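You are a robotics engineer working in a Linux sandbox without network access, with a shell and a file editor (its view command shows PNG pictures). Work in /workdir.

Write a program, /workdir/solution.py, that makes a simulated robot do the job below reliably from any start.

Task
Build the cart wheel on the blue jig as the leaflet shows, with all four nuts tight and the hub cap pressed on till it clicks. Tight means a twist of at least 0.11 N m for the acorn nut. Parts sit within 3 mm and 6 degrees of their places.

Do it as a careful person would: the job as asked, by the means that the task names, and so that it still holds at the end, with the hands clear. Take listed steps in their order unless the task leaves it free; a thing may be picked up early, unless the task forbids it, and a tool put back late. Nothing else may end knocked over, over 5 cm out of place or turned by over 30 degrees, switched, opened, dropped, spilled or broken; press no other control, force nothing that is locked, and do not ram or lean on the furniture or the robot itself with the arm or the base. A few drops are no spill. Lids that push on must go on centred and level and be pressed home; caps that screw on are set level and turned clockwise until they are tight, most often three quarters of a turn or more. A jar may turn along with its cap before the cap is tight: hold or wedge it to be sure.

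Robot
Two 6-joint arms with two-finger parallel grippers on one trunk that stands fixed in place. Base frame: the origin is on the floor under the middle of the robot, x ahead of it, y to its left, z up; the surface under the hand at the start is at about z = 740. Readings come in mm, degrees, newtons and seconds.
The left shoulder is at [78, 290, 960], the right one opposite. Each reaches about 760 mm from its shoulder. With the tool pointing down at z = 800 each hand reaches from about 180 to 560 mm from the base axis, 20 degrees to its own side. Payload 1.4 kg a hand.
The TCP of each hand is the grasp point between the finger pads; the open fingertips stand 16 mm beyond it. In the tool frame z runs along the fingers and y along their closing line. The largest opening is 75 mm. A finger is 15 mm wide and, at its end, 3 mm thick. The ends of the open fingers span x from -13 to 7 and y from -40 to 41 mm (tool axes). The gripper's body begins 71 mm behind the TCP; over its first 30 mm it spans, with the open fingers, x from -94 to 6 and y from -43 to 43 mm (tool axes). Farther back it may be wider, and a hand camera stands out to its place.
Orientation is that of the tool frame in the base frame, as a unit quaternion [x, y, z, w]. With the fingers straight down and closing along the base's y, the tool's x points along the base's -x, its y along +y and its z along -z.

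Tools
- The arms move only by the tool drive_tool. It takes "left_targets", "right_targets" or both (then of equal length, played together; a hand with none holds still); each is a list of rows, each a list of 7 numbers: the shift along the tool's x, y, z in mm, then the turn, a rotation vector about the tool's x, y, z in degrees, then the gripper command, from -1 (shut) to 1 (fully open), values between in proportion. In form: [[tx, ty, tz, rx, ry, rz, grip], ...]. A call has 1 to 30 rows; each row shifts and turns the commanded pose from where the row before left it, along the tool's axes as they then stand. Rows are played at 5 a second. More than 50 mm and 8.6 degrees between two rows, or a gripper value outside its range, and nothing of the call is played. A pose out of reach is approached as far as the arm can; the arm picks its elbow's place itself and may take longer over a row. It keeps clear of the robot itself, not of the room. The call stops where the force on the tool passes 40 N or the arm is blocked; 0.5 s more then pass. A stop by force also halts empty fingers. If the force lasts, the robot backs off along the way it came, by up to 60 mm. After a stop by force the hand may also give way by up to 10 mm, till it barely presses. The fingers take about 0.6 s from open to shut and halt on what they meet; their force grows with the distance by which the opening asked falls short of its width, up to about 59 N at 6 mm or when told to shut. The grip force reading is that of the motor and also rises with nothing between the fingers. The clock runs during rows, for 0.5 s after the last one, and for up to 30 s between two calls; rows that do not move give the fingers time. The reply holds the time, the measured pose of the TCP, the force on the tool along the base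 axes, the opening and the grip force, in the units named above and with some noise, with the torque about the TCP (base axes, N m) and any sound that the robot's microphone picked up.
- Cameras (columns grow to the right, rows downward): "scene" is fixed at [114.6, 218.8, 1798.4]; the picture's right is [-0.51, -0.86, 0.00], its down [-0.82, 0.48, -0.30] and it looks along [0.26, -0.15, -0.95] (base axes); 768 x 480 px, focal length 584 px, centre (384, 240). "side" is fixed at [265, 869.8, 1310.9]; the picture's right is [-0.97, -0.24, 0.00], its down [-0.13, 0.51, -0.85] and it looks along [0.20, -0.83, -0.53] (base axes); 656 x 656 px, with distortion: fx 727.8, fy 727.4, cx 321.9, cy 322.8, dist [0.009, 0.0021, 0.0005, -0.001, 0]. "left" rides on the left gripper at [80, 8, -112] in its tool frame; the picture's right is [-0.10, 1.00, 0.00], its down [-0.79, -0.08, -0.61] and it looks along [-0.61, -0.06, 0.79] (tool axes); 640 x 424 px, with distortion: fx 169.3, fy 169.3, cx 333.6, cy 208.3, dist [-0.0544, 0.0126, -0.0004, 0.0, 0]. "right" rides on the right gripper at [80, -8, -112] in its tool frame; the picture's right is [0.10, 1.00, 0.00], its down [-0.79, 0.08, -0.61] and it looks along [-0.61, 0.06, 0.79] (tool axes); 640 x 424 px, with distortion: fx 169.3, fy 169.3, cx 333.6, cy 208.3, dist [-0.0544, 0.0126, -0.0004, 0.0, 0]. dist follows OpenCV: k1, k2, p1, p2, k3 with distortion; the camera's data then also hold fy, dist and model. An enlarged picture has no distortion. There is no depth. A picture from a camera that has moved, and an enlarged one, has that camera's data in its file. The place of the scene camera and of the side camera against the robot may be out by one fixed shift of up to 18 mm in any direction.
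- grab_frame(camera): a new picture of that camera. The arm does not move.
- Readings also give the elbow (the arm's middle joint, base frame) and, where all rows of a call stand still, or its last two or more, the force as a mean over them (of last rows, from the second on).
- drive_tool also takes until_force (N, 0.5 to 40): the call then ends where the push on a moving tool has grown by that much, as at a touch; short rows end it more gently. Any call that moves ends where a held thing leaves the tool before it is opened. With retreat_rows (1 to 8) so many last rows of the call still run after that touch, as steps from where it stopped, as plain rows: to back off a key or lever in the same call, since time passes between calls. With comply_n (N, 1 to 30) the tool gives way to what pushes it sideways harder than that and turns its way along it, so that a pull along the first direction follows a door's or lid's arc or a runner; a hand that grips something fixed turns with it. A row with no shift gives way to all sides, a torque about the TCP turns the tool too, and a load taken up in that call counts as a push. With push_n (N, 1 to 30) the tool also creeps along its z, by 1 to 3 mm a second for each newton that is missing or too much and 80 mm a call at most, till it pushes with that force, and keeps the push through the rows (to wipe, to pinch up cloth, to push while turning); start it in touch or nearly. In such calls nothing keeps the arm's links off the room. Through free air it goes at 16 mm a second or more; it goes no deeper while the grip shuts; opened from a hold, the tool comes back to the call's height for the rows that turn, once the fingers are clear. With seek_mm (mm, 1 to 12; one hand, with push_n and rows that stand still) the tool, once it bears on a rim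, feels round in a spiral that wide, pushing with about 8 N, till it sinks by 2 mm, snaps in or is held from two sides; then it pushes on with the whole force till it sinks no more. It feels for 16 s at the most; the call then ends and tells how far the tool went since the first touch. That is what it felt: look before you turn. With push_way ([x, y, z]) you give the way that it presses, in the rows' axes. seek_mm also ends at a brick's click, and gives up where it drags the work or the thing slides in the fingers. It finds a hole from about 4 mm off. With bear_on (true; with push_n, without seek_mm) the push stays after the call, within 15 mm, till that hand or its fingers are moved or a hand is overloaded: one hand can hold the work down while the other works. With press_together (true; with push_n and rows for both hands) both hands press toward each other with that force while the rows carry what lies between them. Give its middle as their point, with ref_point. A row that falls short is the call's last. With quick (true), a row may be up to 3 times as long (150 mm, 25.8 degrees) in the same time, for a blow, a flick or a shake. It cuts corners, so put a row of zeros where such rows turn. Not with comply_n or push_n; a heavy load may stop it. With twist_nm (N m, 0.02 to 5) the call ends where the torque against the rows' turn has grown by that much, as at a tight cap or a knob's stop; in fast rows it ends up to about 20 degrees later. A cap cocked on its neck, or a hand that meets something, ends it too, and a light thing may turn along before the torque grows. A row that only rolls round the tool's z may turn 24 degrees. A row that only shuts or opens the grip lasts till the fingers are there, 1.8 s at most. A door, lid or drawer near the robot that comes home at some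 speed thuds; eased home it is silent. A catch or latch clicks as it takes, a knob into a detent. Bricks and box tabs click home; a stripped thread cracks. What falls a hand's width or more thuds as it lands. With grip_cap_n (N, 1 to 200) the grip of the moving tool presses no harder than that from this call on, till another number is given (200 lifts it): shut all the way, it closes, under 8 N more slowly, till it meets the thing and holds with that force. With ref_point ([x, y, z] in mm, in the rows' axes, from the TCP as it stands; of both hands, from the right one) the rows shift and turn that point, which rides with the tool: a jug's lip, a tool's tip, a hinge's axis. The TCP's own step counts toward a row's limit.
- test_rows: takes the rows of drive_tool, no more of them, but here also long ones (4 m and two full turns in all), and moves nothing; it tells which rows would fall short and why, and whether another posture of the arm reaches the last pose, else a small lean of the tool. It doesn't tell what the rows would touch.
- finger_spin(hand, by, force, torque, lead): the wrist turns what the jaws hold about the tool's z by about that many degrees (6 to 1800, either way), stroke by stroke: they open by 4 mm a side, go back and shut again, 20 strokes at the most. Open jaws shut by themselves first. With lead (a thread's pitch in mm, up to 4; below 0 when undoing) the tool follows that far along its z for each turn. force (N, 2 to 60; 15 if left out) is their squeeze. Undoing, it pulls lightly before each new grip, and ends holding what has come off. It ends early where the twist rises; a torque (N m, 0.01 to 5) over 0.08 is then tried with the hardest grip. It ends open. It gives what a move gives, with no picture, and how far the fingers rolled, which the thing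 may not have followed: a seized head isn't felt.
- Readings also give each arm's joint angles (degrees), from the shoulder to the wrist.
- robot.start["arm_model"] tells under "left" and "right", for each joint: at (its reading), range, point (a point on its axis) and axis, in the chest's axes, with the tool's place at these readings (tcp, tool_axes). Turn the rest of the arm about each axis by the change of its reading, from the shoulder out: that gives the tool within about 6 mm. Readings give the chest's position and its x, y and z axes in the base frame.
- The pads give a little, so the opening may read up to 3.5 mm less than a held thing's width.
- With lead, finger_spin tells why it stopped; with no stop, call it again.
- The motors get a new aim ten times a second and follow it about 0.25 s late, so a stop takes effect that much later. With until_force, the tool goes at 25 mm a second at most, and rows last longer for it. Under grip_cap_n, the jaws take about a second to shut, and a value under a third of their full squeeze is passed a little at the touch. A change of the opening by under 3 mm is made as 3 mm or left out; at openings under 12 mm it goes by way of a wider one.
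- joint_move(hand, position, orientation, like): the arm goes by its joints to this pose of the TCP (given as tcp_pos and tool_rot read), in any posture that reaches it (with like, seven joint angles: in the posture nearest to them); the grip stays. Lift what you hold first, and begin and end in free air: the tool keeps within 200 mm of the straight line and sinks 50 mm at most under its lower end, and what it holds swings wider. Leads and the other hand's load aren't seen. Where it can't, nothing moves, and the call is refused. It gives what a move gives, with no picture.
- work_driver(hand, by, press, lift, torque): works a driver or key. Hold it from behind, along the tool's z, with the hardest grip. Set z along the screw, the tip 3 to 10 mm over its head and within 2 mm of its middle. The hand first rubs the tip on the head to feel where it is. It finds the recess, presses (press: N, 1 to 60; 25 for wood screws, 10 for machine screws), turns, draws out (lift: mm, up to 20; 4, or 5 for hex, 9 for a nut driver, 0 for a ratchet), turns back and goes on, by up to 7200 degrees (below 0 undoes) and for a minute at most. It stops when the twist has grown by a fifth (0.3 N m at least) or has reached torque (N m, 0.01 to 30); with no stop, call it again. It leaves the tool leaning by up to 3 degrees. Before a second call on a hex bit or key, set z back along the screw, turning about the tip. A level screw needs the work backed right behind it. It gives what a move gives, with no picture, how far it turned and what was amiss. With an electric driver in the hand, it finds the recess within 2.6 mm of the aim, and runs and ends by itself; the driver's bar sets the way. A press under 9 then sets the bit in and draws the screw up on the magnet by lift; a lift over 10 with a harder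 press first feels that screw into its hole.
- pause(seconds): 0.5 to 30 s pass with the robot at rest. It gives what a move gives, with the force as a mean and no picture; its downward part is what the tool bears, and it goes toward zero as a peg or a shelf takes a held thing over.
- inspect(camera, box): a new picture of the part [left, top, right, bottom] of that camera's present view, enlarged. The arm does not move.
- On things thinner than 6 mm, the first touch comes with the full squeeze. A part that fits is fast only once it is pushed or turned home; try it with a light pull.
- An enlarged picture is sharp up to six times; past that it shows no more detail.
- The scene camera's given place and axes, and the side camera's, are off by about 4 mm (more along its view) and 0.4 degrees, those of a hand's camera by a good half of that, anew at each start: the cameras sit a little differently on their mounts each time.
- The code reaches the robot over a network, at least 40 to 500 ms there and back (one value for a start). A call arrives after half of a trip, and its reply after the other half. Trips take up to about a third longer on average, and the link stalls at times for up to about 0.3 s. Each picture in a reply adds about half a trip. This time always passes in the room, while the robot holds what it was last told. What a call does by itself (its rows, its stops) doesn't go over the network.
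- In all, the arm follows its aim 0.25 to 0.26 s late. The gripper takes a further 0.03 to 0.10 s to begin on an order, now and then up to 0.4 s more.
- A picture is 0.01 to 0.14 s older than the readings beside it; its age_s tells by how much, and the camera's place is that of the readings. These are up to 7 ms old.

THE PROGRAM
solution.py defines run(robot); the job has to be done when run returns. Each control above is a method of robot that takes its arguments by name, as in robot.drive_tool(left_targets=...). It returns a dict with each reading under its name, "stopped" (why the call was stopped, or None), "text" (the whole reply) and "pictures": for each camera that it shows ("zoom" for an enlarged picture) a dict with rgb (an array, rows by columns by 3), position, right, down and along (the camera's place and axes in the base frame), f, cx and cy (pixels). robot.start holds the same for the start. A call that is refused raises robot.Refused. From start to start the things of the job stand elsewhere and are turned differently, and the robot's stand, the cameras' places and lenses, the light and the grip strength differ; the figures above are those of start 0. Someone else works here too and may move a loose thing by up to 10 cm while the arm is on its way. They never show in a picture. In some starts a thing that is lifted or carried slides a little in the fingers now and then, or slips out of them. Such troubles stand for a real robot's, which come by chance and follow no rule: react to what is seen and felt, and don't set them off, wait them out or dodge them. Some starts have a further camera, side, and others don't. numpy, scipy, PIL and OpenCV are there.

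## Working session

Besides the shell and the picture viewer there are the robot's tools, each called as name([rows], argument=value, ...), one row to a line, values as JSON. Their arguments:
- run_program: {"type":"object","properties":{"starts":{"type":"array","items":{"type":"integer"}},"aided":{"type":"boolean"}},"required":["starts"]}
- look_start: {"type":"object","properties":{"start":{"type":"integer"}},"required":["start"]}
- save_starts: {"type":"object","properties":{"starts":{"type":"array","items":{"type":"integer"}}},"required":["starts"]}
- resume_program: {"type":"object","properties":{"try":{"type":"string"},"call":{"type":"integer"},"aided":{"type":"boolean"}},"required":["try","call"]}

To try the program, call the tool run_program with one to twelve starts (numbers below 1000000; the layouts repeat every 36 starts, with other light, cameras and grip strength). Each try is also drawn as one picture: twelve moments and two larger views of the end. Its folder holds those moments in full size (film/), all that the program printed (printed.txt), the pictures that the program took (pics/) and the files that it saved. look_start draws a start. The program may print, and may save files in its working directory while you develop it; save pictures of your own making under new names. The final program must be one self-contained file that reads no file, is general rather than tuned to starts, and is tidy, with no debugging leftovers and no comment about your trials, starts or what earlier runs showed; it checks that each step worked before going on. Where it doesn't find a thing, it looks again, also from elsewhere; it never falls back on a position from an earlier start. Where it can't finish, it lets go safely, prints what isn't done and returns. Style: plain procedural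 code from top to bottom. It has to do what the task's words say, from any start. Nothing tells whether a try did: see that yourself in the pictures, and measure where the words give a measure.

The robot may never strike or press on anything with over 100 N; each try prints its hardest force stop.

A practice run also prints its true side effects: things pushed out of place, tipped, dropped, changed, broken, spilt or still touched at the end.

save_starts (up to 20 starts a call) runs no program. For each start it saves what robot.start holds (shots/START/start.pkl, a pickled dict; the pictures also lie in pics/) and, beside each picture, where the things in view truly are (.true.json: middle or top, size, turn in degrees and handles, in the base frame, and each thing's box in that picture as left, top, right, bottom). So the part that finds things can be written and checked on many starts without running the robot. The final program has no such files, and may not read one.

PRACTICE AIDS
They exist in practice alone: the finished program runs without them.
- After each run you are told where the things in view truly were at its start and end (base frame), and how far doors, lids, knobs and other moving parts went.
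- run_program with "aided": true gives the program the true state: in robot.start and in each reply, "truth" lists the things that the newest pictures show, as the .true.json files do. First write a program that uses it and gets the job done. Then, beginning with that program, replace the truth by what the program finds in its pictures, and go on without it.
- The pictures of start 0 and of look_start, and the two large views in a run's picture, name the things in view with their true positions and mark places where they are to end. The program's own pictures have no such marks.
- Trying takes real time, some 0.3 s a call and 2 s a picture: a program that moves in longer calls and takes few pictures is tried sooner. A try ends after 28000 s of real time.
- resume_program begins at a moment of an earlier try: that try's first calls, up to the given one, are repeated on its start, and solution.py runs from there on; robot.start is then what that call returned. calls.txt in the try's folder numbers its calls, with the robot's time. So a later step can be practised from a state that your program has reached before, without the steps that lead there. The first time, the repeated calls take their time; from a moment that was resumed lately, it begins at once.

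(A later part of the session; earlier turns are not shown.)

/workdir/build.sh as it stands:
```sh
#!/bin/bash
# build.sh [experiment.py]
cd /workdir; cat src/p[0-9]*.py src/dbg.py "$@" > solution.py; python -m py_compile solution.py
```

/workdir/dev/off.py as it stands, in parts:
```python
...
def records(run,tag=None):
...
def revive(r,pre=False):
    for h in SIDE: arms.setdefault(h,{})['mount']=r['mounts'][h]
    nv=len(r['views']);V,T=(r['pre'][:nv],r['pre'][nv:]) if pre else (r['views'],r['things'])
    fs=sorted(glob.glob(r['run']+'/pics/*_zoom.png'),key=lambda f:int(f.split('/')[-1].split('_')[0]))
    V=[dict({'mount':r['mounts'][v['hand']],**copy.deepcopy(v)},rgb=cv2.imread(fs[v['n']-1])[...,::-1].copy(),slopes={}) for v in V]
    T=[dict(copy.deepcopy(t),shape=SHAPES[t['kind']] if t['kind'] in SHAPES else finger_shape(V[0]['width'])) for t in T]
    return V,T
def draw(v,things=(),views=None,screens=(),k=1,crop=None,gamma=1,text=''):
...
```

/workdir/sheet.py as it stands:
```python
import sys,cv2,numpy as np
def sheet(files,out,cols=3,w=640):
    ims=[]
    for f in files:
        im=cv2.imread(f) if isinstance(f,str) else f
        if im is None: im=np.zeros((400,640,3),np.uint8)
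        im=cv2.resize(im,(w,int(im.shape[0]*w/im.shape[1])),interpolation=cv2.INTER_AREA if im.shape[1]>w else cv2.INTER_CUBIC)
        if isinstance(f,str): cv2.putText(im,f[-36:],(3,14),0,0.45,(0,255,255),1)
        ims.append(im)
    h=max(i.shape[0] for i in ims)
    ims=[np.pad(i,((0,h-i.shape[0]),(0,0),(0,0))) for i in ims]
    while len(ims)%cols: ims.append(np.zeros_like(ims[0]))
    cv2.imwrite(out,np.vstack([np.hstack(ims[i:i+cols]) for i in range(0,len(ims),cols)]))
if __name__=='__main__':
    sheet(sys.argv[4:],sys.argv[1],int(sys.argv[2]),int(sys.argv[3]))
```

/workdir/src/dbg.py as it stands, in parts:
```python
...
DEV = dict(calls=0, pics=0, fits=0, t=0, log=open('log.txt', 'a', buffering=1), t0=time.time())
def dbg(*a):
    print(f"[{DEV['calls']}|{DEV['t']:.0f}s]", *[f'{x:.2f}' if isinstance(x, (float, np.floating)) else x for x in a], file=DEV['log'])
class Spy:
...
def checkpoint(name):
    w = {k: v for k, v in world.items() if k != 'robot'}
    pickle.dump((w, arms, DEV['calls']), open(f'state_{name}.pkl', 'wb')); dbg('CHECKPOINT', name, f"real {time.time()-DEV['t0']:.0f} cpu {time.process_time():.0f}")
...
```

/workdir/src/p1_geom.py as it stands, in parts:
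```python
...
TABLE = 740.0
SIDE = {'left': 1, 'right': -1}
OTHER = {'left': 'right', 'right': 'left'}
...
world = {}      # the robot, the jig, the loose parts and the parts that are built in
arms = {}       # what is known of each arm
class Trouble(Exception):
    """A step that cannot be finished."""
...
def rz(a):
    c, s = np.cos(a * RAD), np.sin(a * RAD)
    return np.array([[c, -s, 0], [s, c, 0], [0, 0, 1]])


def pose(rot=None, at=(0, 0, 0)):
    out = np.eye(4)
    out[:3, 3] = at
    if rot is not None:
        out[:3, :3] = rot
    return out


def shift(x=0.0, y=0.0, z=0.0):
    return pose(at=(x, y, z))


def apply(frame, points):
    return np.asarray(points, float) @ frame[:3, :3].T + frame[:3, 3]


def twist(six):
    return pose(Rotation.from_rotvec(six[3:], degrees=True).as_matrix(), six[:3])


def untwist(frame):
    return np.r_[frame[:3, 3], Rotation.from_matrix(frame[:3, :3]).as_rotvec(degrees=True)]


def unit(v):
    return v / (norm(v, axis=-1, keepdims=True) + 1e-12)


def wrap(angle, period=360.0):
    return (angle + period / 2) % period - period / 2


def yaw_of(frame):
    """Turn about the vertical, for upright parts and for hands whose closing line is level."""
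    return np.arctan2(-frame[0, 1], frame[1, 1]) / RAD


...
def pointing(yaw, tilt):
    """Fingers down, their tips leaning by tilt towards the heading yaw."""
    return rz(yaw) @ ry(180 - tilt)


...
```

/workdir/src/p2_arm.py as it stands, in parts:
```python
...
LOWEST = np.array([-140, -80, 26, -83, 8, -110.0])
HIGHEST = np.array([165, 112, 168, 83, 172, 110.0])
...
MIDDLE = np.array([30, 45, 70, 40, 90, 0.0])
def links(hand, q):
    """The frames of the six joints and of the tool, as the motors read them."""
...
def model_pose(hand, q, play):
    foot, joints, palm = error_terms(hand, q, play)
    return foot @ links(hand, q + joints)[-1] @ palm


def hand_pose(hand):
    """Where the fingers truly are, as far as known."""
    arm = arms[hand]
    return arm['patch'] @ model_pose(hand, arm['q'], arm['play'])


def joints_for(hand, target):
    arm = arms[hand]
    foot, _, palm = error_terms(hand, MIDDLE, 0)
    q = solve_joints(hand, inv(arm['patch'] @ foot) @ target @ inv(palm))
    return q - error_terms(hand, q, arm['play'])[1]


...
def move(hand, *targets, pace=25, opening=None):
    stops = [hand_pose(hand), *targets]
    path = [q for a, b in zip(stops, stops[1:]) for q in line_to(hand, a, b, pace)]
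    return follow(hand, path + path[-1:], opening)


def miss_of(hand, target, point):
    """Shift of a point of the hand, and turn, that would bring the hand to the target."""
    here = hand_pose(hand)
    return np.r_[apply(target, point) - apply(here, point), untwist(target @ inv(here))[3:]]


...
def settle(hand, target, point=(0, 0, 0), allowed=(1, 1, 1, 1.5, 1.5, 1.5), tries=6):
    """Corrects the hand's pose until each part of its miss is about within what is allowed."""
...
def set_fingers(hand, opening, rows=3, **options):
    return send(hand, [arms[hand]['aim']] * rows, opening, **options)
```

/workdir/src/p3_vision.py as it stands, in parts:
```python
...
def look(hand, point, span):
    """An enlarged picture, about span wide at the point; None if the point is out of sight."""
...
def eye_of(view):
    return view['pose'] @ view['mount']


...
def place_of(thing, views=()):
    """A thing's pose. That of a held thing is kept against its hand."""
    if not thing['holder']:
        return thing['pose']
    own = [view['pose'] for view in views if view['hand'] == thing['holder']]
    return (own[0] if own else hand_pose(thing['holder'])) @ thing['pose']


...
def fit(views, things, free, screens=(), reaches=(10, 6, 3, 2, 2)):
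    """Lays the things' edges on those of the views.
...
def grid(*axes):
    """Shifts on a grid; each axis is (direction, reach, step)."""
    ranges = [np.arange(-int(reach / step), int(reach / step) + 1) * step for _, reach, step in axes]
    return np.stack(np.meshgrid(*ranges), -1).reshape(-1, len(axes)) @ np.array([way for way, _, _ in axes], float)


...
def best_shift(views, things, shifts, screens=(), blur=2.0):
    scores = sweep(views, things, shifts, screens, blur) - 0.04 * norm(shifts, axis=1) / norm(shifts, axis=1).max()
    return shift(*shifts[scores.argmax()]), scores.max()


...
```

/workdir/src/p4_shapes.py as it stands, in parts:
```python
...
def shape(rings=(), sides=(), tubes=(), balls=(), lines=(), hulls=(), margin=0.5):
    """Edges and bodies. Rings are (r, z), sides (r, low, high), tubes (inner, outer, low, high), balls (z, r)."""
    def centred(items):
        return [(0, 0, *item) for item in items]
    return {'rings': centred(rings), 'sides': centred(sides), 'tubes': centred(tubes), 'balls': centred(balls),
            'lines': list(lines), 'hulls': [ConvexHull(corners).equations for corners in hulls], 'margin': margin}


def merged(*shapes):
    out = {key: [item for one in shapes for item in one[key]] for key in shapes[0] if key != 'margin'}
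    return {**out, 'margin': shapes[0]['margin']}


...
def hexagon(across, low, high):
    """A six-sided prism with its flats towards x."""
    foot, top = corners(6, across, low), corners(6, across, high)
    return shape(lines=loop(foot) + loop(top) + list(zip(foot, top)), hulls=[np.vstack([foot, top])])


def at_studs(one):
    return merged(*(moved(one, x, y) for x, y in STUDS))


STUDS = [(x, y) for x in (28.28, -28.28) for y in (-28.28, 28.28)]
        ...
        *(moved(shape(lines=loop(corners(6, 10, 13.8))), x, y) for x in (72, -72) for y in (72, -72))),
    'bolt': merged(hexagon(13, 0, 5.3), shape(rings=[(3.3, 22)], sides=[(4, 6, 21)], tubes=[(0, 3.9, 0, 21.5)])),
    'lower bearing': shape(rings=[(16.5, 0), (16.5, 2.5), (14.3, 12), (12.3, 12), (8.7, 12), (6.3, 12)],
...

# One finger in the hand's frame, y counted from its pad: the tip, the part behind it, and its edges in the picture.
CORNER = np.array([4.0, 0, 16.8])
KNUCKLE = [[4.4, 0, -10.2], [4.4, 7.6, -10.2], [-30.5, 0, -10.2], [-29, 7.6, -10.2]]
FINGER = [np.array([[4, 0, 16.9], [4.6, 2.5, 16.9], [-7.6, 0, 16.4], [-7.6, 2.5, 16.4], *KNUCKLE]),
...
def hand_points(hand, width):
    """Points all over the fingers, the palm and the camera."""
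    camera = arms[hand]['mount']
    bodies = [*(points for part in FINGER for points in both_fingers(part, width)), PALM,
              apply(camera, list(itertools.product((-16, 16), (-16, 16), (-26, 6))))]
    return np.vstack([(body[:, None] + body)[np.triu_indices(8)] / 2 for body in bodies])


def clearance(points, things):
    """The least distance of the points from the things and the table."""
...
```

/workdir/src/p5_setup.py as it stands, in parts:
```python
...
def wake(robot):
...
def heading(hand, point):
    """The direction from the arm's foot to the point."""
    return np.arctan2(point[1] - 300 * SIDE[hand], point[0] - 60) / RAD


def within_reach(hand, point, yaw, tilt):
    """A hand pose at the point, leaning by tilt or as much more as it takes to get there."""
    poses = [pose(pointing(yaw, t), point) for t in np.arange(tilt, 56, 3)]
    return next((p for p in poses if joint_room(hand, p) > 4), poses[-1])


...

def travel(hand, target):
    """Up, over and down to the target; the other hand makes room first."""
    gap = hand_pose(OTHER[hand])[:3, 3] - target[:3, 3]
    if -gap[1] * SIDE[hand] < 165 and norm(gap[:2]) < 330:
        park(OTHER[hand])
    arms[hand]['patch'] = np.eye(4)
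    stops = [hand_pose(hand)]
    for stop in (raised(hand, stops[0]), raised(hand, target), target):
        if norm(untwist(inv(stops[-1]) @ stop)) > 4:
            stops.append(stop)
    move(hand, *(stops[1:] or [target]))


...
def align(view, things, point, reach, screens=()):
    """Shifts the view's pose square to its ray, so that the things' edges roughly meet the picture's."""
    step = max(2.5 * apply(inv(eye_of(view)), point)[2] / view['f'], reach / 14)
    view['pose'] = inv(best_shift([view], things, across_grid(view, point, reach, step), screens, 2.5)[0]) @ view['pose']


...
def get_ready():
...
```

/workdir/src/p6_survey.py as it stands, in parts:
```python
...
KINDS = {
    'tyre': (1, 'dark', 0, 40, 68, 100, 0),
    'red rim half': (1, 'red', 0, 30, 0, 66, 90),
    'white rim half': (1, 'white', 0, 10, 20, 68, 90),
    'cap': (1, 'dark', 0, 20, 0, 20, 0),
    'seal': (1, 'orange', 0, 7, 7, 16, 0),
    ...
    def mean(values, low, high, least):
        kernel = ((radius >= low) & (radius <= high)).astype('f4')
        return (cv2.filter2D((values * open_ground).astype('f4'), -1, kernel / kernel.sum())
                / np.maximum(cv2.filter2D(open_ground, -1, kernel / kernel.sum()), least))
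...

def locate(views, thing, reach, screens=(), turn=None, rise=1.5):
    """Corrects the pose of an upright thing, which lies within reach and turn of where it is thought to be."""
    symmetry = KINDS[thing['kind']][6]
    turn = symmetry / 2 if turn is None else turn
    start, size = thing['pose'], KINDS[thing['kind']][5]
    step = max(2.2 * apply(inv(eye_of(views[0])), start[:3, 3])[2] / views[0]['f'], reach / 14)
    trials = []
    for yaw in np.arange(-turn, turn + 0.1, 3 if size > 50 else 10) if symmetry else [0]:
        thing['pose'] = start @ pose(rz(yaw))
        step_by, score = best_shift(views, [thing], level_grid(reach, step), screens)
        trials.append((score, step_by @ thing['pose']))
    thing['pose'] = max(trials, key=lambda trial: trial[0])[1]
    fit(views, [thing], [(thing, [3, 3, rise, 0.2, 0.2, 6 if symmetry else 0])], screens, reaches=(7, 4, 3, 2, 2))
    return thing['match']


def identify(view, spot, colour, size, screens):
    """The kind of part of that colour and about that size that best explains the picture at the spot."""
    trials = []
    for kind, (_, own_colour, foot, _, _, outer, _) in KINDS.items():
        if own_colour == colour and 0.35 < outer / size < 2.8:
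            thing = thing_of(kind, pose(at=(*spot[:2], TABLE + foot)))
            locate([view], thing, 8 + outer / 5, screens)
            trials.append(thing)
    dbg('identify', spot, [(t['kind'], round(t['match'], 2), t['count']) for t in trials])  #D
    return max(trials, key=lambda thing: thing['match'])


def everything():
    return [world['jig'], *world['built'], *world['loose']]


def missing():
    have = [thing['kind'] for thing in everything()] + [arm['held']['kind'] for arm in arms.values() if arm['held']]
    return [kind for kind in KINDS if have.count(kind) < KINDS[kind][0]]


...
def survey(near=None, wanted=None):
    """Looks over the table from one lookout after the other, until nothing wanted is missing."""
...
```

```bash
cd /workdir && python - <<'E'
p='src/p4_shapes.py';s=open(p).read()
a=s.index("    'bolt': merged(");b=s.index("}\n\n# One finger")
s=s[:a]+'''    'bolt': merged(hexagon(13, 0, 5.4), shape(rings=[(2.92, 22.2)], sides=[(3.95, 6, 20)], tubes=[(0, 3.85, 0, 20.5)])),
    'lower bearing': shape(rings=[(16.5, 2), (12.6, 12), (7.8, 12)], sides=[(14, 4, 11)],
                           tubes=[(6.2, 14, 0, 11.2), (6.2, 16.5, 0, 2)]),
    'upper bearing': shape(rings=[(14, 0.7), (16.55, 11.5), (11.8, 12), (8.55, 12), (6.7, 12)], sides=[(14, 1, 9)],
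                           tubes=[(6.2, 14, 0.7, 11.2), (6.2, 16.5, 10.3, 11.5)]),
    'spacer': shape(rings=[(9.3, 1.2), (9.3, 28), (6.15, 28.1)], sides=[(9.3, 2, 27)], tubes=[(6.15, 9.3, 1.2, 28)]),
    'red rim half': merged(
        shape(rings=[(70, 1.9), (62.4, 32.5), (14.05, 52.7)], sides=[(16.5, 36, 51)],
              tubes=[(60, 69.5, 0, 1.9), (14.05, 62.4, 0, 32.5), (14.05, 16.5, 0, 52)]),
        at_studs(shape(rings=[(4.75, 33.5)]))),
    'tyre': shape(rings=[(63, 1.5), (63, 41), (101, 36)], tubes=[(63, 101, 6, 36), (63, 85, 1.5, 41)]),
    'white rim half': merged(
        shape(rings=[(69.9, 14.3), (60.1, 15), (17.5, 2.6)],
              tubes=[(17.5, 62, 0, 2.6), (60.1, 62.4, 0, 15), (60.1, 69.9, 13, 14.3)]),
        at_studs(shape(rings=[(4.77, 2.6)]))),
    'washer': shape(rings=[(9.25, 0.5), (9.25, 2.55), (4.35, 2.5)], tubes=[(4.35, 9.25, 0.5, 2.5)]),
    'nut': merged(hexagon(13.9, 0, 15.8), shape(balls=[(16.3, 6.3)], tubes=[(0, 5.5, 0, 20)])),
    'seal': shape(rings=[(16, 1), (16, 7), (6.3, 7)], sides=[(16, 1, 7)], tubes=[(6.3, 16, 1, 7)]),
    'cap': shape(rings=[(19.7, 0.6), (18.7, 30.2)], sides=[(19.7, 2, 24)], tubes=[(0, 19.7, 0.6, 27), (0, 18.7, 1, 30.2)]),
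'''+s[b:]
open(p,'w').write(s)
p='src/p6_survey.py';s=open(p).read()
a=s.index("def locate(");b=s.index("def identify")
s=s[:a]+'''def locate(views, thing, reach, screens=(), turn=None, rise=6):
    """Corrects the pose of an upright thing, which lies within reach, rise and turn of where it is thought to be."""
    size, symmetry = KINDS[thing['kind']][5:]
    turn = symmetry / 2 if turn is None else turn
    start, eye = thing['pose'], eye_of(views[0])
    ray = unit(start[:3, 3] - eye[:3, 3])
    depth = apply(inv(eye), start[:3, 3])[2]
    step = max(2.2 * depth / views[0]['f'], reach / 14)
    shifts = grid(((1, 0, 0), reach, step), ((0, 1, 0), reach, step), (ray, rise, step * depth / (size + 5)))
    trials = []
    for yaw in np.arange(-turn, turn + 0.1, 4 if size > 50 else 10) if symmetry else [0]:
        thing['pose'] = start @ pose(rz(yaw))
        step_by, score = best_shift(views, [thing], shifts, screens)
        trials.append((score, step_by @ thing['pose']))
    thing['pose'] = max(trials, key=lambda trial: trial[0])[1]
    fit(views, [thing], [(thing, [3, 3, rise / 2, 0.5, 0.5, 6 if symmetry else 0])], screens, reaches=(7, 4, 3, 2, 2))
    return thing['match']


'''+s[b:]
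open(p,'w').write(s)
E
cat > dev/m10.py <<'E'
exec(open('dev/off.py').read())
import json
def grav(h,q):
    F=links(h,q);s=SIDE[h]
    ax=[-s*F[0][:3,2],F[1][:3,1],F[2][:3,1],F[3][:3,1],-s*F[4][:3,0],-s*F[5][:3,2]]
    ms=[(1,1.47,(0,0,130)),(2,.98,(-54,0,120)),(3,.47,(0,0,55)),(4,.4,(0,0,0)),(5,.8,(5,0,80))]
    return np.array([sum(m*9.81e-3*np.cross(apply(F[k],c)-F[j][:3,3],[0,0,-1])@ax[j] for k,m,c in ms if k>=j) for j in range(6)])
names=dict(B=6,dq=6,E=6,sag=6,bl=6,gain=6)
def split(x): return {k:x[6*i:6*i+6] for i,k in enumerate(names)}
def model(h,p,q,g,sg): return twist(p['B'])@links(h,q+p['dq']+p['sag']*g-p['bl']*sg+p['gain']*(q-MIDDLE)/100)[-1]@twist(p['E'])
def solve(h,D,sig):
    sg=np.concatenate([np.ones(n)*sig.get(k,0) for k,n in names.items()]);fr=sg>0
    def full(y): x=np.zeros(len(sg));x[fr]=y;return split(x)
    def err(y): p=full(y);return np.array([untwist(inv(T)@model(h,p,q,g,s)) for q,g,s,T in D])
    y=np.zeros(fr.sum());sc=np.tile([.4,.4,.4,.12,.12,.12],len(D))
    for it in range(3):
        e=err(y).ravel()/sc;J=np.array([(err(y+.01*d).ravel()/sc-e)/.01 for d in np.eye(len(y))]).T
        w=np.ones(len(e)) if it==0 else 1/np.sqrt(1+(e/2)**2)
        y=y-np.linalg.solve(J.T@(J*w[:,None])+np.diag(sg[fr]**-2.),J.T@(w*e)+y/sg[fr]**2)
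    return full(y),err(y)
if __name__=='__main__':
 for run in ('012_start3','012_start8'):
  w,a,_=pickle.load(open(f'runs/{run}/state_cal.pkl','rb'));arms.update(a);world.update(w)
  try: C=pickle.load(open(f'/tmp/C{run}.pkl','rb'))
  except:
    C=[]
    for r in records(run,'close'):
        V,T=revive(r);t=T[0];v=V[0];t['pose'][2,3]=740+KINDS[t['kind']][2];t['pose']=pose(rz(yaw_of(t['pose'])),t['pose'][:3,3])
        locate(V,t,8,rise=12);fit(V,[t],[(t,[9,9,9,2,2,6 if KINDS[t['kind']][6] else 0])],reaches=(3,2,2))
        arms[v['hand']]['play']*=0
        if t['match']>.6: C.append((t['kind'],v['hand'],joints_for(v['hand'],v['pose']),inv(v['pose'])@t['pose'],t['match']))
    pickle.dump(C,open(f'/tmp/C{run}.pkl','wb'))
  for h in SIDE:
    D=[(q,grav(h,q),s,world['jig']['pose']@T) for q,s,T in a[h]['sightings']];print(run,h,[c[0][:3] for c in C if c[1]==h and c[0]!='nut'])
    for sig in (dict(B=[30,30,6,.02,.02,4],dq=3,E=3,bl=.2,gain=1),dict(B=[30,30,6,.02,.02,4],dq=3,E=3,bl=.2),dict(B=[30,30,6,.02,.02,4],dq=3,E=3,bl=.2,sag=[0,.2,.2,.5,.5,0]),dict(B=[30,30,1,.02,.02,4],dq=3,E=[3,3,3,.3,.3,.3],bl=.2,sag=[0,.2,.2,.5,.5,0],gain=.3)):
        p,e=solve(h,D,sig);z=np.array([(model(h,p,q,grav(h,q),0)@T)[2,3]-740-KINDS[k][2] for k,hh,q,T,m in C if hh==h and k!='nut'])
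        print('  rms',e.std(0),'z rms %.1f'%np.sqrt((z**2).mean()),z.round().astype(int));print('      ',*[f'{k}{p[k].round(1)}' for k in sig if k!='bl'])
E
python dev/m10.py
```

```text
012_start3 left ['upp', 'upp', 'was', 'was', 'was', 'was', 'was', 'was', 'was', 'was', 'bol', 'bol', 'bol', 'bol', 'bol', 'bol', 'bol', 'bol', 'spa', 'tyr', 'tyr', 'low', 'low']
  rms [0.26 0.3  0.55 0.09 0.13 0.1 ] z rms 4.2 [-3 -5 -3 -8 -3 -8 -3 -8 -3 -8  1  1  2 -3  3  0  2 -1 -4 -4 -4 -3 -2]
       B[ 1.6 -0.3 -4.2  0.  -0.   0.3] dq[-0.2  0.1  0.8  3.   0.7  0.7] E[ 1.  -0.4 -2.5  0.  -0.3 -0.3] gain[ 0.4  1.6 -0.9 -0.4 -0.5 -0.1]
  rms [0.41 0.36 0.75 0.11 0.16 0.13] z rms 4.3 [-2 -4  8  2  8  1  8  1  8  2 -1 -1  1 -3  3  0  3 -1  2 -5 -5 -4 -5]
       B[ 0.4  0.4 -6.9  0.  -0.   0.4] dq[-0.2 -0.1 -0.1  3.4  0.5  0.6] E[ 0.4 -0.2 -4.  -0.2 -0.3 -0.4]
  rms [0.35 0.38 0.54 0.09 0.13 0.14] z rms 3.6 [-3 -5  0 -6  0 -7 -1 -6  0 -6  0  0  1 -3  2  0  2 -1 -4 -5 -4 -3 -3]
       B[ 0.2 -0.  -7.2  0.  -0.   0.3] dq[-0.2 -1.6  0.3  3.4  0.7  0.6] E[ 0.1 -0.1 -3.3  0.  -0.3 -0.5] sag[ 0.   0.2 -0.1  0.1  0.4  0. ]
  rms [0.38 0.31 0.62 0.09 0.14 0.11] z rms 3.9 [-3 -5 -2 -7 -2 -8 -2 -7 -2 -7  2  2  2 -2  3  1  2  0 -4 -4 -3 -2 -1]
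       B[ 1.2 -0.8 -0.7  0.  -0.   0.3] dq[-0.2 -1.1  0.8  2.4  0.7  1. ] E[ 1.7  0.1 -1.4  0.  -0.2 -0. ] sag[ 0.   0.1 -0.   0.2  0.2  0. ] gain[ 0.2  0.1 -0.4  0.1 -0.1 -0.2]
012_start3 right ['red', 'red', 'whi', 'whi', 'sea', 'sea', 'cap', 'cap']
  rms [0.46 0.45 0.43 0.21 0.11 0.14] z rms 5.5 [ -1   0  -8 -12   2   2   0  -5]
       B[-0.6 -0.4  1.9 -0.  -0.   0.3] dq[ 0.2  0.4  1.6  0.9  0.2 -0.5] E[-0.2 -0.  -0.6 -0.2 -0.3 -0.5] gain[-0.   2.1 -1.3  0.1 -0.5  0. ]
  rms [0.93 0.86 1.32 0.18 0.25 0.12] z rms 3.7 [-4 -3 -3 -8 -1 -1  2 -3]
       B[-1.5 -3.6  6.4 -0.  -0.   0.3] dq[ 0.3  1.2  0.7  0.7 -0.6 -0.8] E[-0.6 -0.8 -1.3  0.7 -0.5 -0.2]
  rms [0.52 0.46 0.63 0.2  0.11 0.15] z rms 5.6 [ -2  -2  -7 -12   0  -1   0  -6]
       B[-0.8 -2.7 -5.7 -0.  -0.   0.5] dq[ 0.3 -3.1  2.2  1.8  0.2 -0.6] E[-2.6 -0.5 -3.3 -0.  -0.2 -0.2] sag[ 0.   0.3 -0.2 -0.2  0.1  0. ]
  rms [0.5  0.46 0.48 0.2  0.11 0.15] z rms 5.5 [ -1  -1  -8 -12   1   1   0  -6]
       B[-1.1 -1.7 -0.4 -0.  -0.   0.4] dq[ 0.3 -2.   2.5  1.   0.2 -0.9] E[-1.3 -0.2 -1.9 -0.1 -0.2 -0. ] sag[ 0.   0.2 -0.2 -0.   0.1  0. ] gain[-0.1  0.1 -0.6  0.2 -0.1 -0. ]
012_start8 left ['upp', 'upp', 'low', 'spa', 'spa', 'was', 'was', 'was', 'was', 'bol', 'bol', 'bol', 'bol', 'bol', 'bol', 'tyr', 'was', 'was', 'was', 'was']
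  rms [0.08 0.27 0.2  0.12 0.08 0.08] z rms 1.3 [-2 -1 -1  1  0  1  0  1  0  2  1  2  1  2 -2 -3  0  0  0  0]
       B[-5.9  1.3 -0.4  0.  -0.  -1.1] dq[ 1.  -0.2  0.3 -2.7  2.5  1.2] E[ 0.9 -0.8 -2.2 -0.  -0.2 -0.6] gain[-0.1  0.4 -0.8 -0.1 -0.4  0. ]
  rms [0.22 0.29 0.38 0.12 0.1  0.07] z rms 3.0 [-2 -2 -2  1  0  5  3  5  3  1  0  3  1  1 -3 -4  5  3  4  3]
       B[-5.5  1.5 -0.6  0.  -0.  -1.2] dq[ 1.  -0.2  0.1 -2.8  2.3  1.1] E[ 1.2 -0.6 -3.1 -0.2 -0.2 -0.7]
  rms [0.16 0.25 0.26 0.12 0.09 0.08] z rms 1.6 [-2 -1 -1  1  0  2  1  2  1  2  1  3  1  2 -2 -4  2  1  1  1]
       B[-5.6  1.4 -0.8  0.  -0.  -1.2] dq[ 1.  -0.9 -0.3 -2.8  2.5  1.2] E[ 0.9 -0.7 -2.6 -0.1 -0.1 -0.7] sag[ 0.   0.1  0.1 -0.   0.1  0. ]
  rms [0.13 0.25 0.24 0.12 0.09 0.08] z rms 1.5 [-1 -1  0  1  0  2  0  2  0  2  1  3  1  2 -2 -3  1  0  1  0]
       B[-5.7  1.4 -0.1  0.  -0.  -1.2] dq[ 1.  -0.7 -0.1 -2.9  2.5  1.8] E[ 1.  -0.2 -2.3 -0.  -0.1 -0. ] sag[ 0.   0.1  0.1 -0.   0.1  0. ] gain[-0.1  0.  -0.2  0.  -0.   0. ]
012_start8 right ['red', 'red', 'whi', 'whi', 'cap', 'cap', 'sea', 'sea', 'bol', 'bol']
  rms [0.27 0.42 0.65 0.21 0.14 0.11] z rms 4.1 [-3 -3 -7 -9  0 -1  1  0  4  1]
       B[ 8.9  0.2 -3.6 -0.  -0.  -0.9] dq[-1.   0.   0.9  2.  -0.3 -0.2] E[-0.6 -0.4 -1.6  0.1 -0.5  0.1] gain[-0.   2.9 -0.3  0.1 -0.5 -0.1]
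  rms [0.54 0.51 1.22 0.15 0.22 0.1 ] z rms 2.6 [-4 -4 -1 -4  1  0 -2 -2  2 -1]
       B[ 9.  -1.3 -0.8 -0.  -0.  -0.9] dq[-1.  -0.1  0.7  1.7 -0.7 -0.1] E[ 0.  -0.3 -1.7  0.5 -0.5  0.1]
  rms [0.32 0.44 0.65 0.21 0.13 0.11] z rms 4.0 [-3 -3 -6 -9 -1 -2  0 -1  3  0]
       B[ 8.7 -0.1 -7.6 -0.  -0.  -0.9] dq[-0.9 -3.1  2.5  2.4 -0.3 -0.2] E[-1.6 -0.5 -3.2  0.1 -0.4  0.2] sag[ 0.   0.2 -0.3 -0.   0.2  0. ]
  rms [0.34 0.45 0.73 0.21 0.15 0.11] z rms 4.0 [-2 -2 -7 -9  0 -1  1  1  4  1]
       B[ 8.6  0.5 -0.8 -0.  -0.  -0.9] dq[-1.  -2.2  2.7  1.3 -0.3 -0.1] E[-0.1 -0.6 -1.3  0.1 -0.4  0. ] sag[ 0.   0.2 -0.2  0.1  0.1  0. ] gain[-0.1  0.2 -0.3  0.1 -0.1 -0.2]
```

```bash
cd /workdir && cat > src/p7_pick.py <<'E'


# ---------------------------------------------------------------- taking a part

# kind: width between the pads, distance of their middle from the axis, height of the fingers' lowest corner, squeeze
GRIPS = {
    'bolt': (8, 0, 8.5, 200),
    'lower bearing': (28, 0, 4, 200),
    'spacer': (18.6, 0, 14, 200),
    'red rim half': (33, 0, 37, 200),
    'upper bearing': (33, 0, 6, 200),
    'tyre': (40, 83, 20, 200),
    'white rim half': (10, 65, 7, 200),
    'washer': (18.5, 0, -1.5, 200),
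    'nut': (13.9, 0, 4.5, 200),
    'seal': (32, 0, 2, 20),
    'cap': (39.4, 0, 13, 30),
}
YAWS = np.arange(-90, 91, 5)


def grasp_at(kind, place, yaw, tilt, side=0):
    """The hand's pose that holds a part at that place."""
    _, aside, height, _ = GRIPS[kind]
    corner = place[:3, 3] + rz(yaw) @ [-3, side * aside, height]
    return pose(pointing(yaw, tilt), corner) @ shift(*-CORNER)


def merit(hand, target, opening, things):
    """How well a hand pose suits: 0 at best, under -10 where it cannot be used."""
    q = joints_for(hand, target)
    room = min((q - LOWEST).min(), (HIGHEST - q).min())
    if room < 1:
        return -99.0
    points = apply(target, hand_points(hand, opening))
    high = points[:, 2] > points[:, 2].min() + 22
    tips, body = clearance(points[~high], things), clearance(points[high], things)
    across = -(SIDE[hand] * (points[:, 1] - world['jig']['pose'][1, 3])).min()
    return (1.2 * min(room - 9, 0) + 0.1 * min(room - 25, 0) + 0.5 * min(tips - 5, 0) + 8 * min(tips - 0.5, 0)
            + min(body - 12, 0) + 0.15 * min(110 - across, 0) - 0.03 * abs(q[4] - 90) - 0.01 * abs(q[5]))


def choose_grasp(thing, seat, hands=tuple(SIDE)):
    """The hand, and its yaw, tilt and side, that suit best both where the part lies and at its seat."""
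    kind, place = thing['kind'], thing['pose']
    width, aside = GRIPS[kind][:2]
    symmetry = KINDS[kind][6]
    around = [other for other in everything() if other is not thing]
    best = (-np.inf,)
    for hand, tilt, side in itertools.product(hands, range(12, 50, 6), (1, -1) if aside else (0,)):
        yaws = YAWS if kind != 'nut' else wrap(yaw_of(place) + 30, 60) + np.arange(-60, 61, 60)
        here = np.array([merit(hand, grasp_at(kind, place, yaw, tilt, side), width + 14, around) for yaw in yaws])
        if here.max() < best[0]:
            continue
        there = np.array([merit(hand, grasp_at(kind, seat, yaw, tilt, side), width + 8, assembly()) for yaw in YAWS])
        for yaw, score in zip(yaws, here):
            fitting = abs(wrap(YAWS - yaw_of(seat) - yaw + yaw_of(place), symmetry or 5)) < 2.6
            score += there[fitting | (kind == 'nut')].max() - 0.05 * tilt
            best = max(best, (score, hand, yaw, tilt, side))
    dbg('grasp', kind, best)  #D
    if best[0] < -45:
        raise Trouble(f'no hand can take the {kind}')
    return best[1:]


def assembly():
    return [world['jig'], *world['built']]


def find_again(hand, thing, reach, rise, turn=None):
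    """Measures a loose part against the hand. It is known to stand on the table, which corrects the hand's height."""
    foot, face, _, outer, _ = KINDS[thing['kind']][2:]
    view = look(hand, apply(thing['pose'], (0, 0, (face - foot) * 0.6)), 2.4 * outer + 2 * reach + 22)
    trial = dict(thing)
    if not view or locate([view], trial, reach, [t for t in everything() if t is not thing], turn, rise) < 0.45:
        dbg('find_again failed', trial.get('match'))  #D
        return False
    x, y, z = trial['pose'][:3, 3]
    dbg('find_again', thing['kind'], trial['match'], trial['count'], untwist(inv(thing['pose']) @ trial['pose']))  #D
    arms[hand]['patch'] = shift(z=TABLE + foot - z) @ arms[hand]['patch']
    thing['pose'] = pose(rz(yaw_of(trial['pose'])), (x, y, TABLE + foot))
    return True


def take(thing, seat):
    """Picks the part up and tells with which hand; None if it was not where it had been seen."""
    kind = thing['kind']
    width, _, height, squeeze = GRIPS[kind]
    hand, yaw, tilt, side = choose_grasp(thing, seat)
    arm, top = arms[hand], max(tube[5] for tube in thing['shape']['tubes'])
    travel(hand, shift(z=top - height + 35) @ grasp_at(kind, thing['pose'], yaw, tilt, side), min(width + 30, 75))
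    if not find_again(hand, thing, 14, 13):
        return None
    _, yaw, tilt, side = choose_grasp(thing, seat, (hand,))
    for above, reach, allowed in ((top - height + 8, 6, 2.5), (4, 3, 1.2)):
        target = shift(z=above) @ grasp_at(kind, thing['pose'], yaw, tilt, side)
        move(hand, target, pace=10, opening=width + 16)
        settle(hand, target, CORNER, (allowed, allowed, 2, 2, 2, 2), 3)
        if not find_again(hand, thing, reach, reach, 5):
            return None
    target = grasp_at(kind, thing['pose'], yaw, tilt, side)
    settle(hand, target, CORNER, (1.2, 1.2, 0.7, 1.5, 1.5, 1.5))
    dbg('at grasp', miss_of(hand, target, CORNER))  #D
    set_fingers(hand, 0, 5, grip_cap_n=squeeze)
    dbg('closed', arm['width'], miss_of(hand, target, CORNER), arm['force'])  #D
    world['loose'] = [other for other in world['loose'] if other is not thing]
    thing.update(holder=hand, pose=inv(hand_pose(hand)) @ thing['pose'])
    thing['pose'][1, 3] = -side * GRIPS[kind][1]
    arm['held'] = thing
    move(hand, shift(z=25) @ hand_pose(hand), pace=8)
    view = look(hand, place_of(thing)[:3, 3], 2.4 * KINDS[kind][5] + 30)
    before = thing['pose']  #D
    fit([view], [thing], [(thing, [1.5, 1.5, 1.5, 3, 3, 3 if KINDS[kind][6] else 0])])
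    dbg('in hand', arm['width'], thing['match'], thing['count'], untwist(inv(before) @ thing['pose']))  #D
    return hand
E
cat > src/p8_place.py <<'E'


# ---------------------------------------------------------------- setting a part in

def adopt(view):
    """Takes the view's measured pose for that of its hand."""
    arm = arms[view['hand']]
    arm['patch'] = view['pose'] @ inv(model_pose(view['hand'], arm['q'], arm['play']))


def watch(hand):
    """Sets the hand's camera to look at the jig from the side."""
    spot = world['jig']['pose'][:3, 3] + [-10, 200 * SIDE[hand], 118]
    target = within_reach(hand, spot, heading(hand, spot), 25)
    if norm(untwist(inv(target) @ hand_pose(hand))) > 20:
        travel(hand, target, 0)


def sight(hand, point, span, reach=3):
    """Both cameras measure their hands and the held part against what is built."""
    held, fixed = arms[hand]['held'], assembly()
    views = [view for view in (look(h, point, span) for h in SIDE) if view]
    for view in views:
        align(view, fixed, point, reach, [held] if held else [])
    free = [(view, [2, 2, 2, 0.5, 0.5, 0.5]) for view in views]
    before = held['pose']  #D
    fit(views, [*fixed, held], [*free, (held, [1.5, 1.5, 1.5, 3, 3, 4 if KINDS[held['kind']][6] else 0])])
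    dbg('sight', DEV['fits'], [(t['kind'], round(t['match'], 2), t['count']) for t in (fixed[0], held)], 'held', untwist(inv(before) @ held['pose']), *[untwist(inv(hand_pose(v['hand'])) @ v['pose'])[:3] for v in views])  #D
    for view in views:
        adopt(view)


def turned_seat(hand, seat):
    """The seat, turned to that one of its equal positions which suits the hand best."""
    held = arms[hand]['held']
    step = KINDS[held['kind']][6] or 5
    seats = [seat @ pose(rz(yaw)) for yaw in range(0, 360, step)]
    return max(seats, key=lambda s: merit(hand, s @ inv(held['pose']), GRIPS[held['kind']][0] + 8, assembly()))


def offset(hand, seat):
    """Shift and turn of the held part from its seat, in the world's axes."""
    held = arms[hand]['held']
    return -miss_of(hand, seat @ inv(held['pose']), held['pose'][:3, 3])
E
python - <<'E'
p='src/p5_setup.py';s=open(p).read()
s=s.replace("def travel(hand, target):","def travel(hand, target, opening=None):").replace("    move(hand, *(stops[1:] or [target]))","    move(hand, *(stops[1:] or [target]), opening=opening)")
open(p,'w').write(s)
p='src/p6_survey.py';s=open(p).read()
s=s.replace("locate([view], thing, 8 + outer / 5, screens)","locate([view], thing, 8 + outer / 5, screens, rise=8)")
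open(p,'w').write(s)
E
cat > dev/e9.py <<'E'
def run(robot):
    wake(Spy(robot)); get_ready(); checkpoint('cal')
    survey(); dbg('missing',missing())
    for t in world['loose']: dbg(t['kind'],untwist(t['pose']),t['match'])
    checkpoint('survey')
    seat=world['jig']['pose']@pose(rz(30),(*STUDS[0],35.1))
    bolt=[t for t in world['loose'] if t['kind']=='bolt'][0]
    hand=take(bolt,seat); checkpoint('took')
    watch(OTHER[hand])
    seat=turned_seat(hand,seat);held=arms[hand]['held']
    travel(hand,shift(z=20)@seat@inv(held['pose']))
    sight(hand,seat[:3,3]+[0,0,12],130,8);dbg('off',offset(hand,seat))
    for i in range(3):
        settle(hand,shift(z=9)@seat@inv(held['pose']),held['pose'][:3,3],(.5,.5,1,1,1,1))
        sight(hand,seat[:3,3]+[0,0,8],110);dbg('off',offset(hand,seat))
    world['seat']=seat;checkpoint('hover')
E
./build.sh dev/e9.py
```

```text
(no output)
```

run_program(starts=[0,2,8])

```text
start 0: the program ran to its end; ended at 189 s after 197 calls; force stops 0; side effects: cw bolt is still touched; picture: runs/013_start0/film.png
truly, at the start (base frame, mm): 
truly, at the end (base frame, mm):

start 2: the program ran to its end; ended at 308 s after 233 calls; force stops 0; side effects: cw bolt is still touched; picture: runs/013_start2/film.png
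truly, at the start (base frame, mm): 
truly, at the end (base frame, mm):

start 8: the program ran to its end; ended at 168 s after 142 calls; force stops 0; side effects: cw bolt is still touched; picture: runs/013_start8/film.png
truly, at the start (base frame, mm): 
truly, at the end (base frame, mm):
```

```bash
cd /workdir && for s in 0 2 8; do echo == $s; sed -n '/missing/,$p' runs/013_start$s/log.txt | cut -c1-200; grep -c identify runs/013_start$s/log.txt; done; cat > dev/fits.py <<'E'
# fits.py run id id ... : draws the views of those fits (negative = from the end)
exec(open('dev/off.py').read())
R=records(sys.argv[1],'fit');ims=[];k=float(os.environ.get('K',1))
for a in sys.argv[2:]:
    pre=a.endswith('p');i=int(a.rstrip('p'));r=R[i] if i<0 else [r for r in R if r['id']==i][0]
    V,T=revive(r,pre)
    for v in V: ims.append(draw(v,[] if os.environ.get('RAW') else T[:r['n']],V,T[r['n']:],k=k,gamma=float(os.environ.get('G',1)))[::-1,::-1].copy());cv2.putText(ims[-1],f"{r['id']} {v['hand']}",(3,16),0,.55,(0,255,255),1)
sheet(ims,'v/a.png',int(os.environ.get('C',2)),int(os.environ.get('W',640)))
E
python dev/fits.py 013_start0 -7 -6 -5 -4 -1
```

```text
== 0
[155|143s] missing []
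[155|143s] tyre [450.26 267.96 735.53   0.12  -0.15   0.  ] 0.61
[155|143s] upper bearing [485.84 466.13 738.75   0.09   0.04   0.  ] 0.93
[155|143s] lower bearing [353.94 424.44 737.69  -0.02   0.06  -0.  ] 0.65
[155|143s] washer [611.66 294.08 757.78  -0.01  -0.04  -0.  ] 0.90
[155|143s] washer [608.96 211.44 757.43   0.01  -0.     0.  ] 0.90
[155|143s] washer [607.54 169.83 757.53  -0.02  -0.     0.  ] 0.93
[155|143s] washer [610.48 252.76 757.55   0.    -0.04   0.  ] 0.82
[155|143s] bolt [311.97  56.35 740.9    0.     0.12 -31.63] 0.74
[155|143s] bolt [396.52  28.99 740.61   0.03   0.02  -1.96] 0.74
[155|143s] red rim half [ 395.51 -200.36  737.13   -0.41   -0.07   15.82] 0.93
[155|143s] white rim half [ 642.92 -215.16  737.91   -0.4    -0.24   18.03] 0.93
[155|143s] cap [ 593.2  -378.12  740.81   -0.07    0.17   -0.  ] 0.80
[155|143s] seal [ 332.35 -365.57  742.63   -0.15    0.05    0.  ] 0.99
[155|143s] bolt [316.59 -57.32 739.91  -0.09  -0.06   8.36] 0.78
[155|143s] bolt [436.28 -86.75 740.3   -0.06   0.04   9.48] 0.86
[155|143s] nut [ 403.79 -400.38  741.35   -0.04    0.02   11.81] 0.75
[155|143s] nut [ 405.18 -313.22  738.66   -0.04    0.05   -6.39] 0.60
[155|143s] spacer [582.62 478.   740.34   0.04   0.01   0.  ] 0.98
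[155|143s] nut [ 507.41 -301.91  739.96   -0.03   -0.      0.95] 0.67
[155|143s] nut [ 453.37 -373.32  740.73   -0.     -0.     20.63] 0.71
[155|143s] CHECKPOINT survey real 194 cpu 22
[155|143s] grasp bolt (np.float64(-2.595264477271773), 'left', np.int64(-35), 24, 0)
[157|149s] find_again bolt 0.93 89 [ 4.5  -2.02  1.61 -0.13 -0.01 -6.  ]
[157|149s] grasp bolt (np.float64(-2.434491013012854), 'left', np.int64(-40), 24, 0)
[160|152s] find_again bolt 0.97 102 [ 0.35  0.03 -0.05 -0.12 -0.04  0.36]
[164|156s] find_again bolt 0.95 118 [ 0.75  0.27 -0.2  -0.07 -0.08 -0.01]
[166|158s] at grasp [ 1.21 -0.04  0.55  0.09  0.09  0.32]
[167|160s] closed 6.00 [0.74 0.7  0.32 0.26 0.24 0.26] [0.1 0.1 2.7]
[169|162s] in hand 6.00 0.65 72 [ 0.03  0.13 -0.49 -0.19 -0.64  0.51]
[169|162s] CHECKPOINT took real 213 cpu 24
[173|170s] sight 336 [('jig', 0.93, 569), ('bolt', 0.76, 79)] held [ 1.3  -0.1  -0.86  0.09  0.03  0.47] [-2.45 -0.13 -2.75] [-0.21  1.2  -0.97]
[173|170s] off [ 1.81 -4.54 28.88 -0.54 -1.22  0.22]
[181|176s] sight 337 [('jig', 0.91, 523), ('bolt', 0.77, 58)] held [-0.23 -0.15  0.46  0.11 -0.11  0.62] [ 1.01 -0.18  1.05] [ 0.3  -0.34 -0.16]
[181|176s] off [-0.67  0.36  6.46  1.18 -0.17  1.09]
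[189|182s] sight 338 [('jig', 0.91, 522), ('bolt', 0.83, 62)] held [-0.02  0.11 -0.11  0.27  0.31 -0.6 ] [-0.46  0.04 -0.3 ] [-0.48  0.19  0.24]
[189|182s] off [ 0.64 -0.27  8.07  1.34 -0.51 -0.73]
[197|188s] sight 339 [('jig', 0.91, 533), ('bolt', 0.77, 72)] held [ 0.1  -0.08 -0.1  -0.83 -0.58 -0.01] [-0.02 -0.24 -0.07] [0.15 0.17 0.22]
[197|188s] off [ 1.15 -1.13 10.65 -0.15 -0.5   0.68]
[197|188s] CHECKPOINT hover real 246 cpu 24
84
== 2
[199|256s] missing ['seal']
[199|256s] tyre [437.46 265.86 736.36   0.12  -0.37  -0.  ] 0.63
[199|256s] upper bearing [368.82 452.67 739.29   0.09   0.09  -0.  ] 0.90
[199|256s] washer [609.38 190.75 757.22  -0.    -0.05  -0.  ] 0.92
[199|256s] washer [621.83 151.63 757.53  -0.    -0.05   0.  ] 0.86
[199|256s] bolt [327.91  98.65 741.12   0.1    0.04  19.25] 0.72
[199|256s] bolt [337.93  36.91 740.79   0.03  -0.12 -10.37] 0.57
[199|256s] bolt [397.   121.92 740.13  -0.03   0.04 -21.48] 0.90
[199|256s] bolt [416.6   22.37 741.08   0.02  -0.01  -9.71] 0.88
[199|256s] red rim half [ 389.25 -220.71  738.22   -0.45   -0.07   -1.32] 0.94
[199|256s] white rim half [ 573.38 -194.95  737.95   -0.39   -0.18  -20.8 ] 0.93
[199|256s] nut [ 559.03 -311.15  740.34   -0.02   -0.01   -1.29] 0.77
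[199|256s] lower bearing [492.75 503.19 738.87  -0.07   0.07   0.  ] 0.69
[199|256s] spacer [557.29 485.33 740.4    0.2    0.01  -0.  ] 0.97
[199|256s] washer [648.74  71.38 757.73   0.    -0.04  -0.  ] 0.89
[199|256s] washer [635.54 110.8  757.52   0.01  -0.05   0.  ] 0.89
[199|256s] cap [ 698.62 -290.36  740.36   -0.19    0.29   -0.  ] 0.94
[199|256s] nut [ 483.79 -422.22  737.68   -0.14    0.07   22.37] 0.64
[199|256s] nut [286.74 128.72 740.78  -0.01   0.    -7.  ] 0.52
[199|256s] nut [ 658.95 -621.4   740.06   -0.04    0.02   11.02] 0.56
[199|256s] CHECKPOINT survey real 288 cpu 27
[199|256s] grasp bolt (np.float64(-2.765776143584699), 'left', np.int64(-40), 30, 0)
[202|266s] find_again bolt 0.95 89 [-0.74 -4.88  1.34 -0.02  0.06  0.76]
[202|266s] grasp bolt (np.float64(-2.7499147901162155), 'left', np.int64(-40), 30, 0)
[204|269s] find_again bolt 0.95 101 [-0.42 -1.36 -0.39 -0.15  0.13 -0.12]
[206|271s] find_again bolt 0.93 104 [-0.26  0.22 -0.52 -0.14  0.09  0.25]
[207|273s] at grasp [-0.22  0.23  0.6  -0.09 -0.12  0.04]
[208|275s] closed 6.20 [-0.43  0.43  0.67 -0.06 -0.05  0.04] [-0.4  1.   4.7]
[210|277s] in hand 6.20 0.70 72 [ 0.42 -0.59 -0.29 -0.64 -0.39 -0.14]
[210|277s] CHECKPOINT took real 305 cpu 28
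[214|286s] sight 451 [('jig', 0.93, 560), ('bolt', 0.77, 82)] held [ 0.57 -1.15 -0.85  0.53  0.12  0.13] [-2.59 -0.6  -0.84] [-0.97  0.48 -0.36]
[214|286s] off [ 0.59 -2.19 24.13  0.08  0.   -0.35]
[222|295s] sight 452 [('jig', 0.92, 540), ('bolt', 0.73, 69)] held [ 0.01 -0.07  0.1  -0.21 -0.33 -0.47] [ 0.12  0.16 -0.16] [ 0.19 -0.14 -0.05]
[222|295s] off [-1.6   1.34  8.49  0.95  0.73 -0.2 ]
[225|298s] sight 453 [('jig', 0.89, 550), ('bolt', 0.74, 64)] held [ 0.04 -0.03 -0.1   0.33 -0.23  0.05] [ 0.44  0.02 -0.15] [-0.16  0.14  0.17]
[225|298s] off [-0.36  0.5   8.64  1.05  0.51  0.14]
[233|306s] sight 454 [('jig', 0.91, 544), ('bolt', 0.77, 64)] held [ 0.02 -0.01  0.1   0.05 -0.22  0.04] [-0.05  0.04  0.2 ] [ 0.09 -0.1  -0.13]
[233|306s] off [-0.22  0.34  7.89  0.94  0.49  0.49]
[233|306s] CHECKPOINT hover real 339 cpu 28
115
== 8
[105|123s] missing []
[105|123s] tyre [471.   255.81 736.19  -0.1   -0.1   -0.  ] 0.56
[105|123s] upper bearing [450.69 402.77 737.56  -0.04  -0.01   0.  ] 0.85
[105|123s] lower bearing [383.85 450.18 739.83  -0.03   0.04   0.  ] 0.71
[105|123s] spacer [505.18 439.33 740.53   0.08   0.01   0.  ] 0.93
[105|123s] washer [649.64 234.09 757.31  -0.01  -0.03  -0.  ] 0.74
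[105|123s] washer [642.43 192.95 757.07  -0.    -0.04   0.  ] 0.84
[105|123s] bolt [438.32 112.44 740.85   0.02  -0.01 -19.29] 0.70
[105|123s] bolt [342.86  74.54 741.47  -0.    -0.01   3.45] 0.83
[105|123s] bolt [417.63  -6.71 740.07   0.02  -0.   -19.2 ] 0.63
[105|123s] red rim half [ 406.2  -217.14  737.89   -0.62   -0.1     7.79] 0.90
[105|123s] white rim half [ 594.97 -238.51  739.64   -0.61   -0.39    6.29] 0.91
[105|123s] cap [ 524.12 -375.8   740.44    0.11    0.13   -0.  ] 0.54
[105|123s] seal [ 351.89 -355.59  743.37   -0.17    0.02    0.  ] 0.96
[105|123s] bolt [350.1  -88.28 739.98  -0.04  -0.    30.1 ] 0.62
[105|123s] nut [ 371.19 -406.45  740.54   -0.03    0.     13.77] 0.80
[105|123s] nut [ 402.56 -393.77  741.1    -0.1     0.02    5.5 ] 0.75
[105|123s] nut [ 555.67 -449.79  740.1     0.01    0.01   22.41] 0.66
[105|123s] nut [ 435.33 -387.65  740.63   -0.04    0.03   10.81] 0.53
[105|123s] washer [657.44 275.98 757.65  -0.01  -0.03   0.  ] 0.80
[105|123s] washer [664.54 316.86 757.44  -0.02  -0.05   0.  ] 0.98
[105|123s] CHECKPOINT survey real 137 cpu 13
[105|123s] grasp bolt (np.float64(-4.073530985836061), 'left', np.int64(-75), 30, 0)
[107|130s] find_again bolt 0.84 89 [-0.13  0.07 -0.07 -0.11  0.06  1.51]
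[107|130s] grasp bolt (np.float64(-4.140942141348869), 'left', np.int64(-70), 30, 0)
[109|132s] find_again bolt 0.82 101 [-0.16 -0.97 -0.44 -0.23  0.15  0.13]
[111|134s] find_again bolt 0.85 104 [ 0.71 -0.08 -0.29 -0.24  0.02  0.12]
[112|135s] at grasp [ 0.87 -0.6   0.07  0.13  0.08  0.02]
[113|137s] closed 6.10 [ 0.78 -0.42  0.36  0.16  0.17  0.23] [-0.8  1.3  4.7]
[115|139s] in hand 6.10 0.77 61 [ 0.56 -0.43 -0.28 -0.17 -0.72 -1.12]
[115|139s] CHECKPOINT took real 156 cpu 14
[119|147s] sight 176 [('jig', 0.91, 587), ('bolt', 0.48, 81)] held [-0.04 -0.01  0.05 -0.49 -0.02 -1.16] [-2.58  0.21 -0.52] [-2.78  1.86 -3.61]
[119|147s] off [-2.3  -0.19 18.98 -0.47 -0.07 -1.23]
[127|154s] sight 177 [('jig', 0.89, 556), ('bolt', 0.53, 56)] held [ 0.09 -0.13 -0.   -0.26 -0.16 -0.52] [ 1.04  0.45 -0.21] [0.62 0.15 0.7 ]
[127|154s] off [-1.75  1.08  4.49  0.   -0.12 -0.42]
[135|161s] sight 178 [('jig', 0.9, 610), ('bolt', 0.73, 82)] held [ 1.08 -1.58 -0.83 -0.28 -0.46 -0.58] [ 0.05 -0.78  0.12] [ 0.24 -0.32  0.42]
[135|161s] off [ 3.65 -2.97  9.18 -0.89 -1.52 -0.39]
[142|168s] sight 179 [('jig', 0.88, 607), ('bolt', 0.74, 88)] held [ 0.06 -0.03 -0.06  1.17 -1.08 -0.45] [0.13 0.3  0.15] [ 0.11 -0.04  0.29]
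[142|168s] off [-0.21  0.46  8.48  1.43 -1.1  -0.11]
[142|168s] CHECKPOINT hover real 205 cpu 15
44
```

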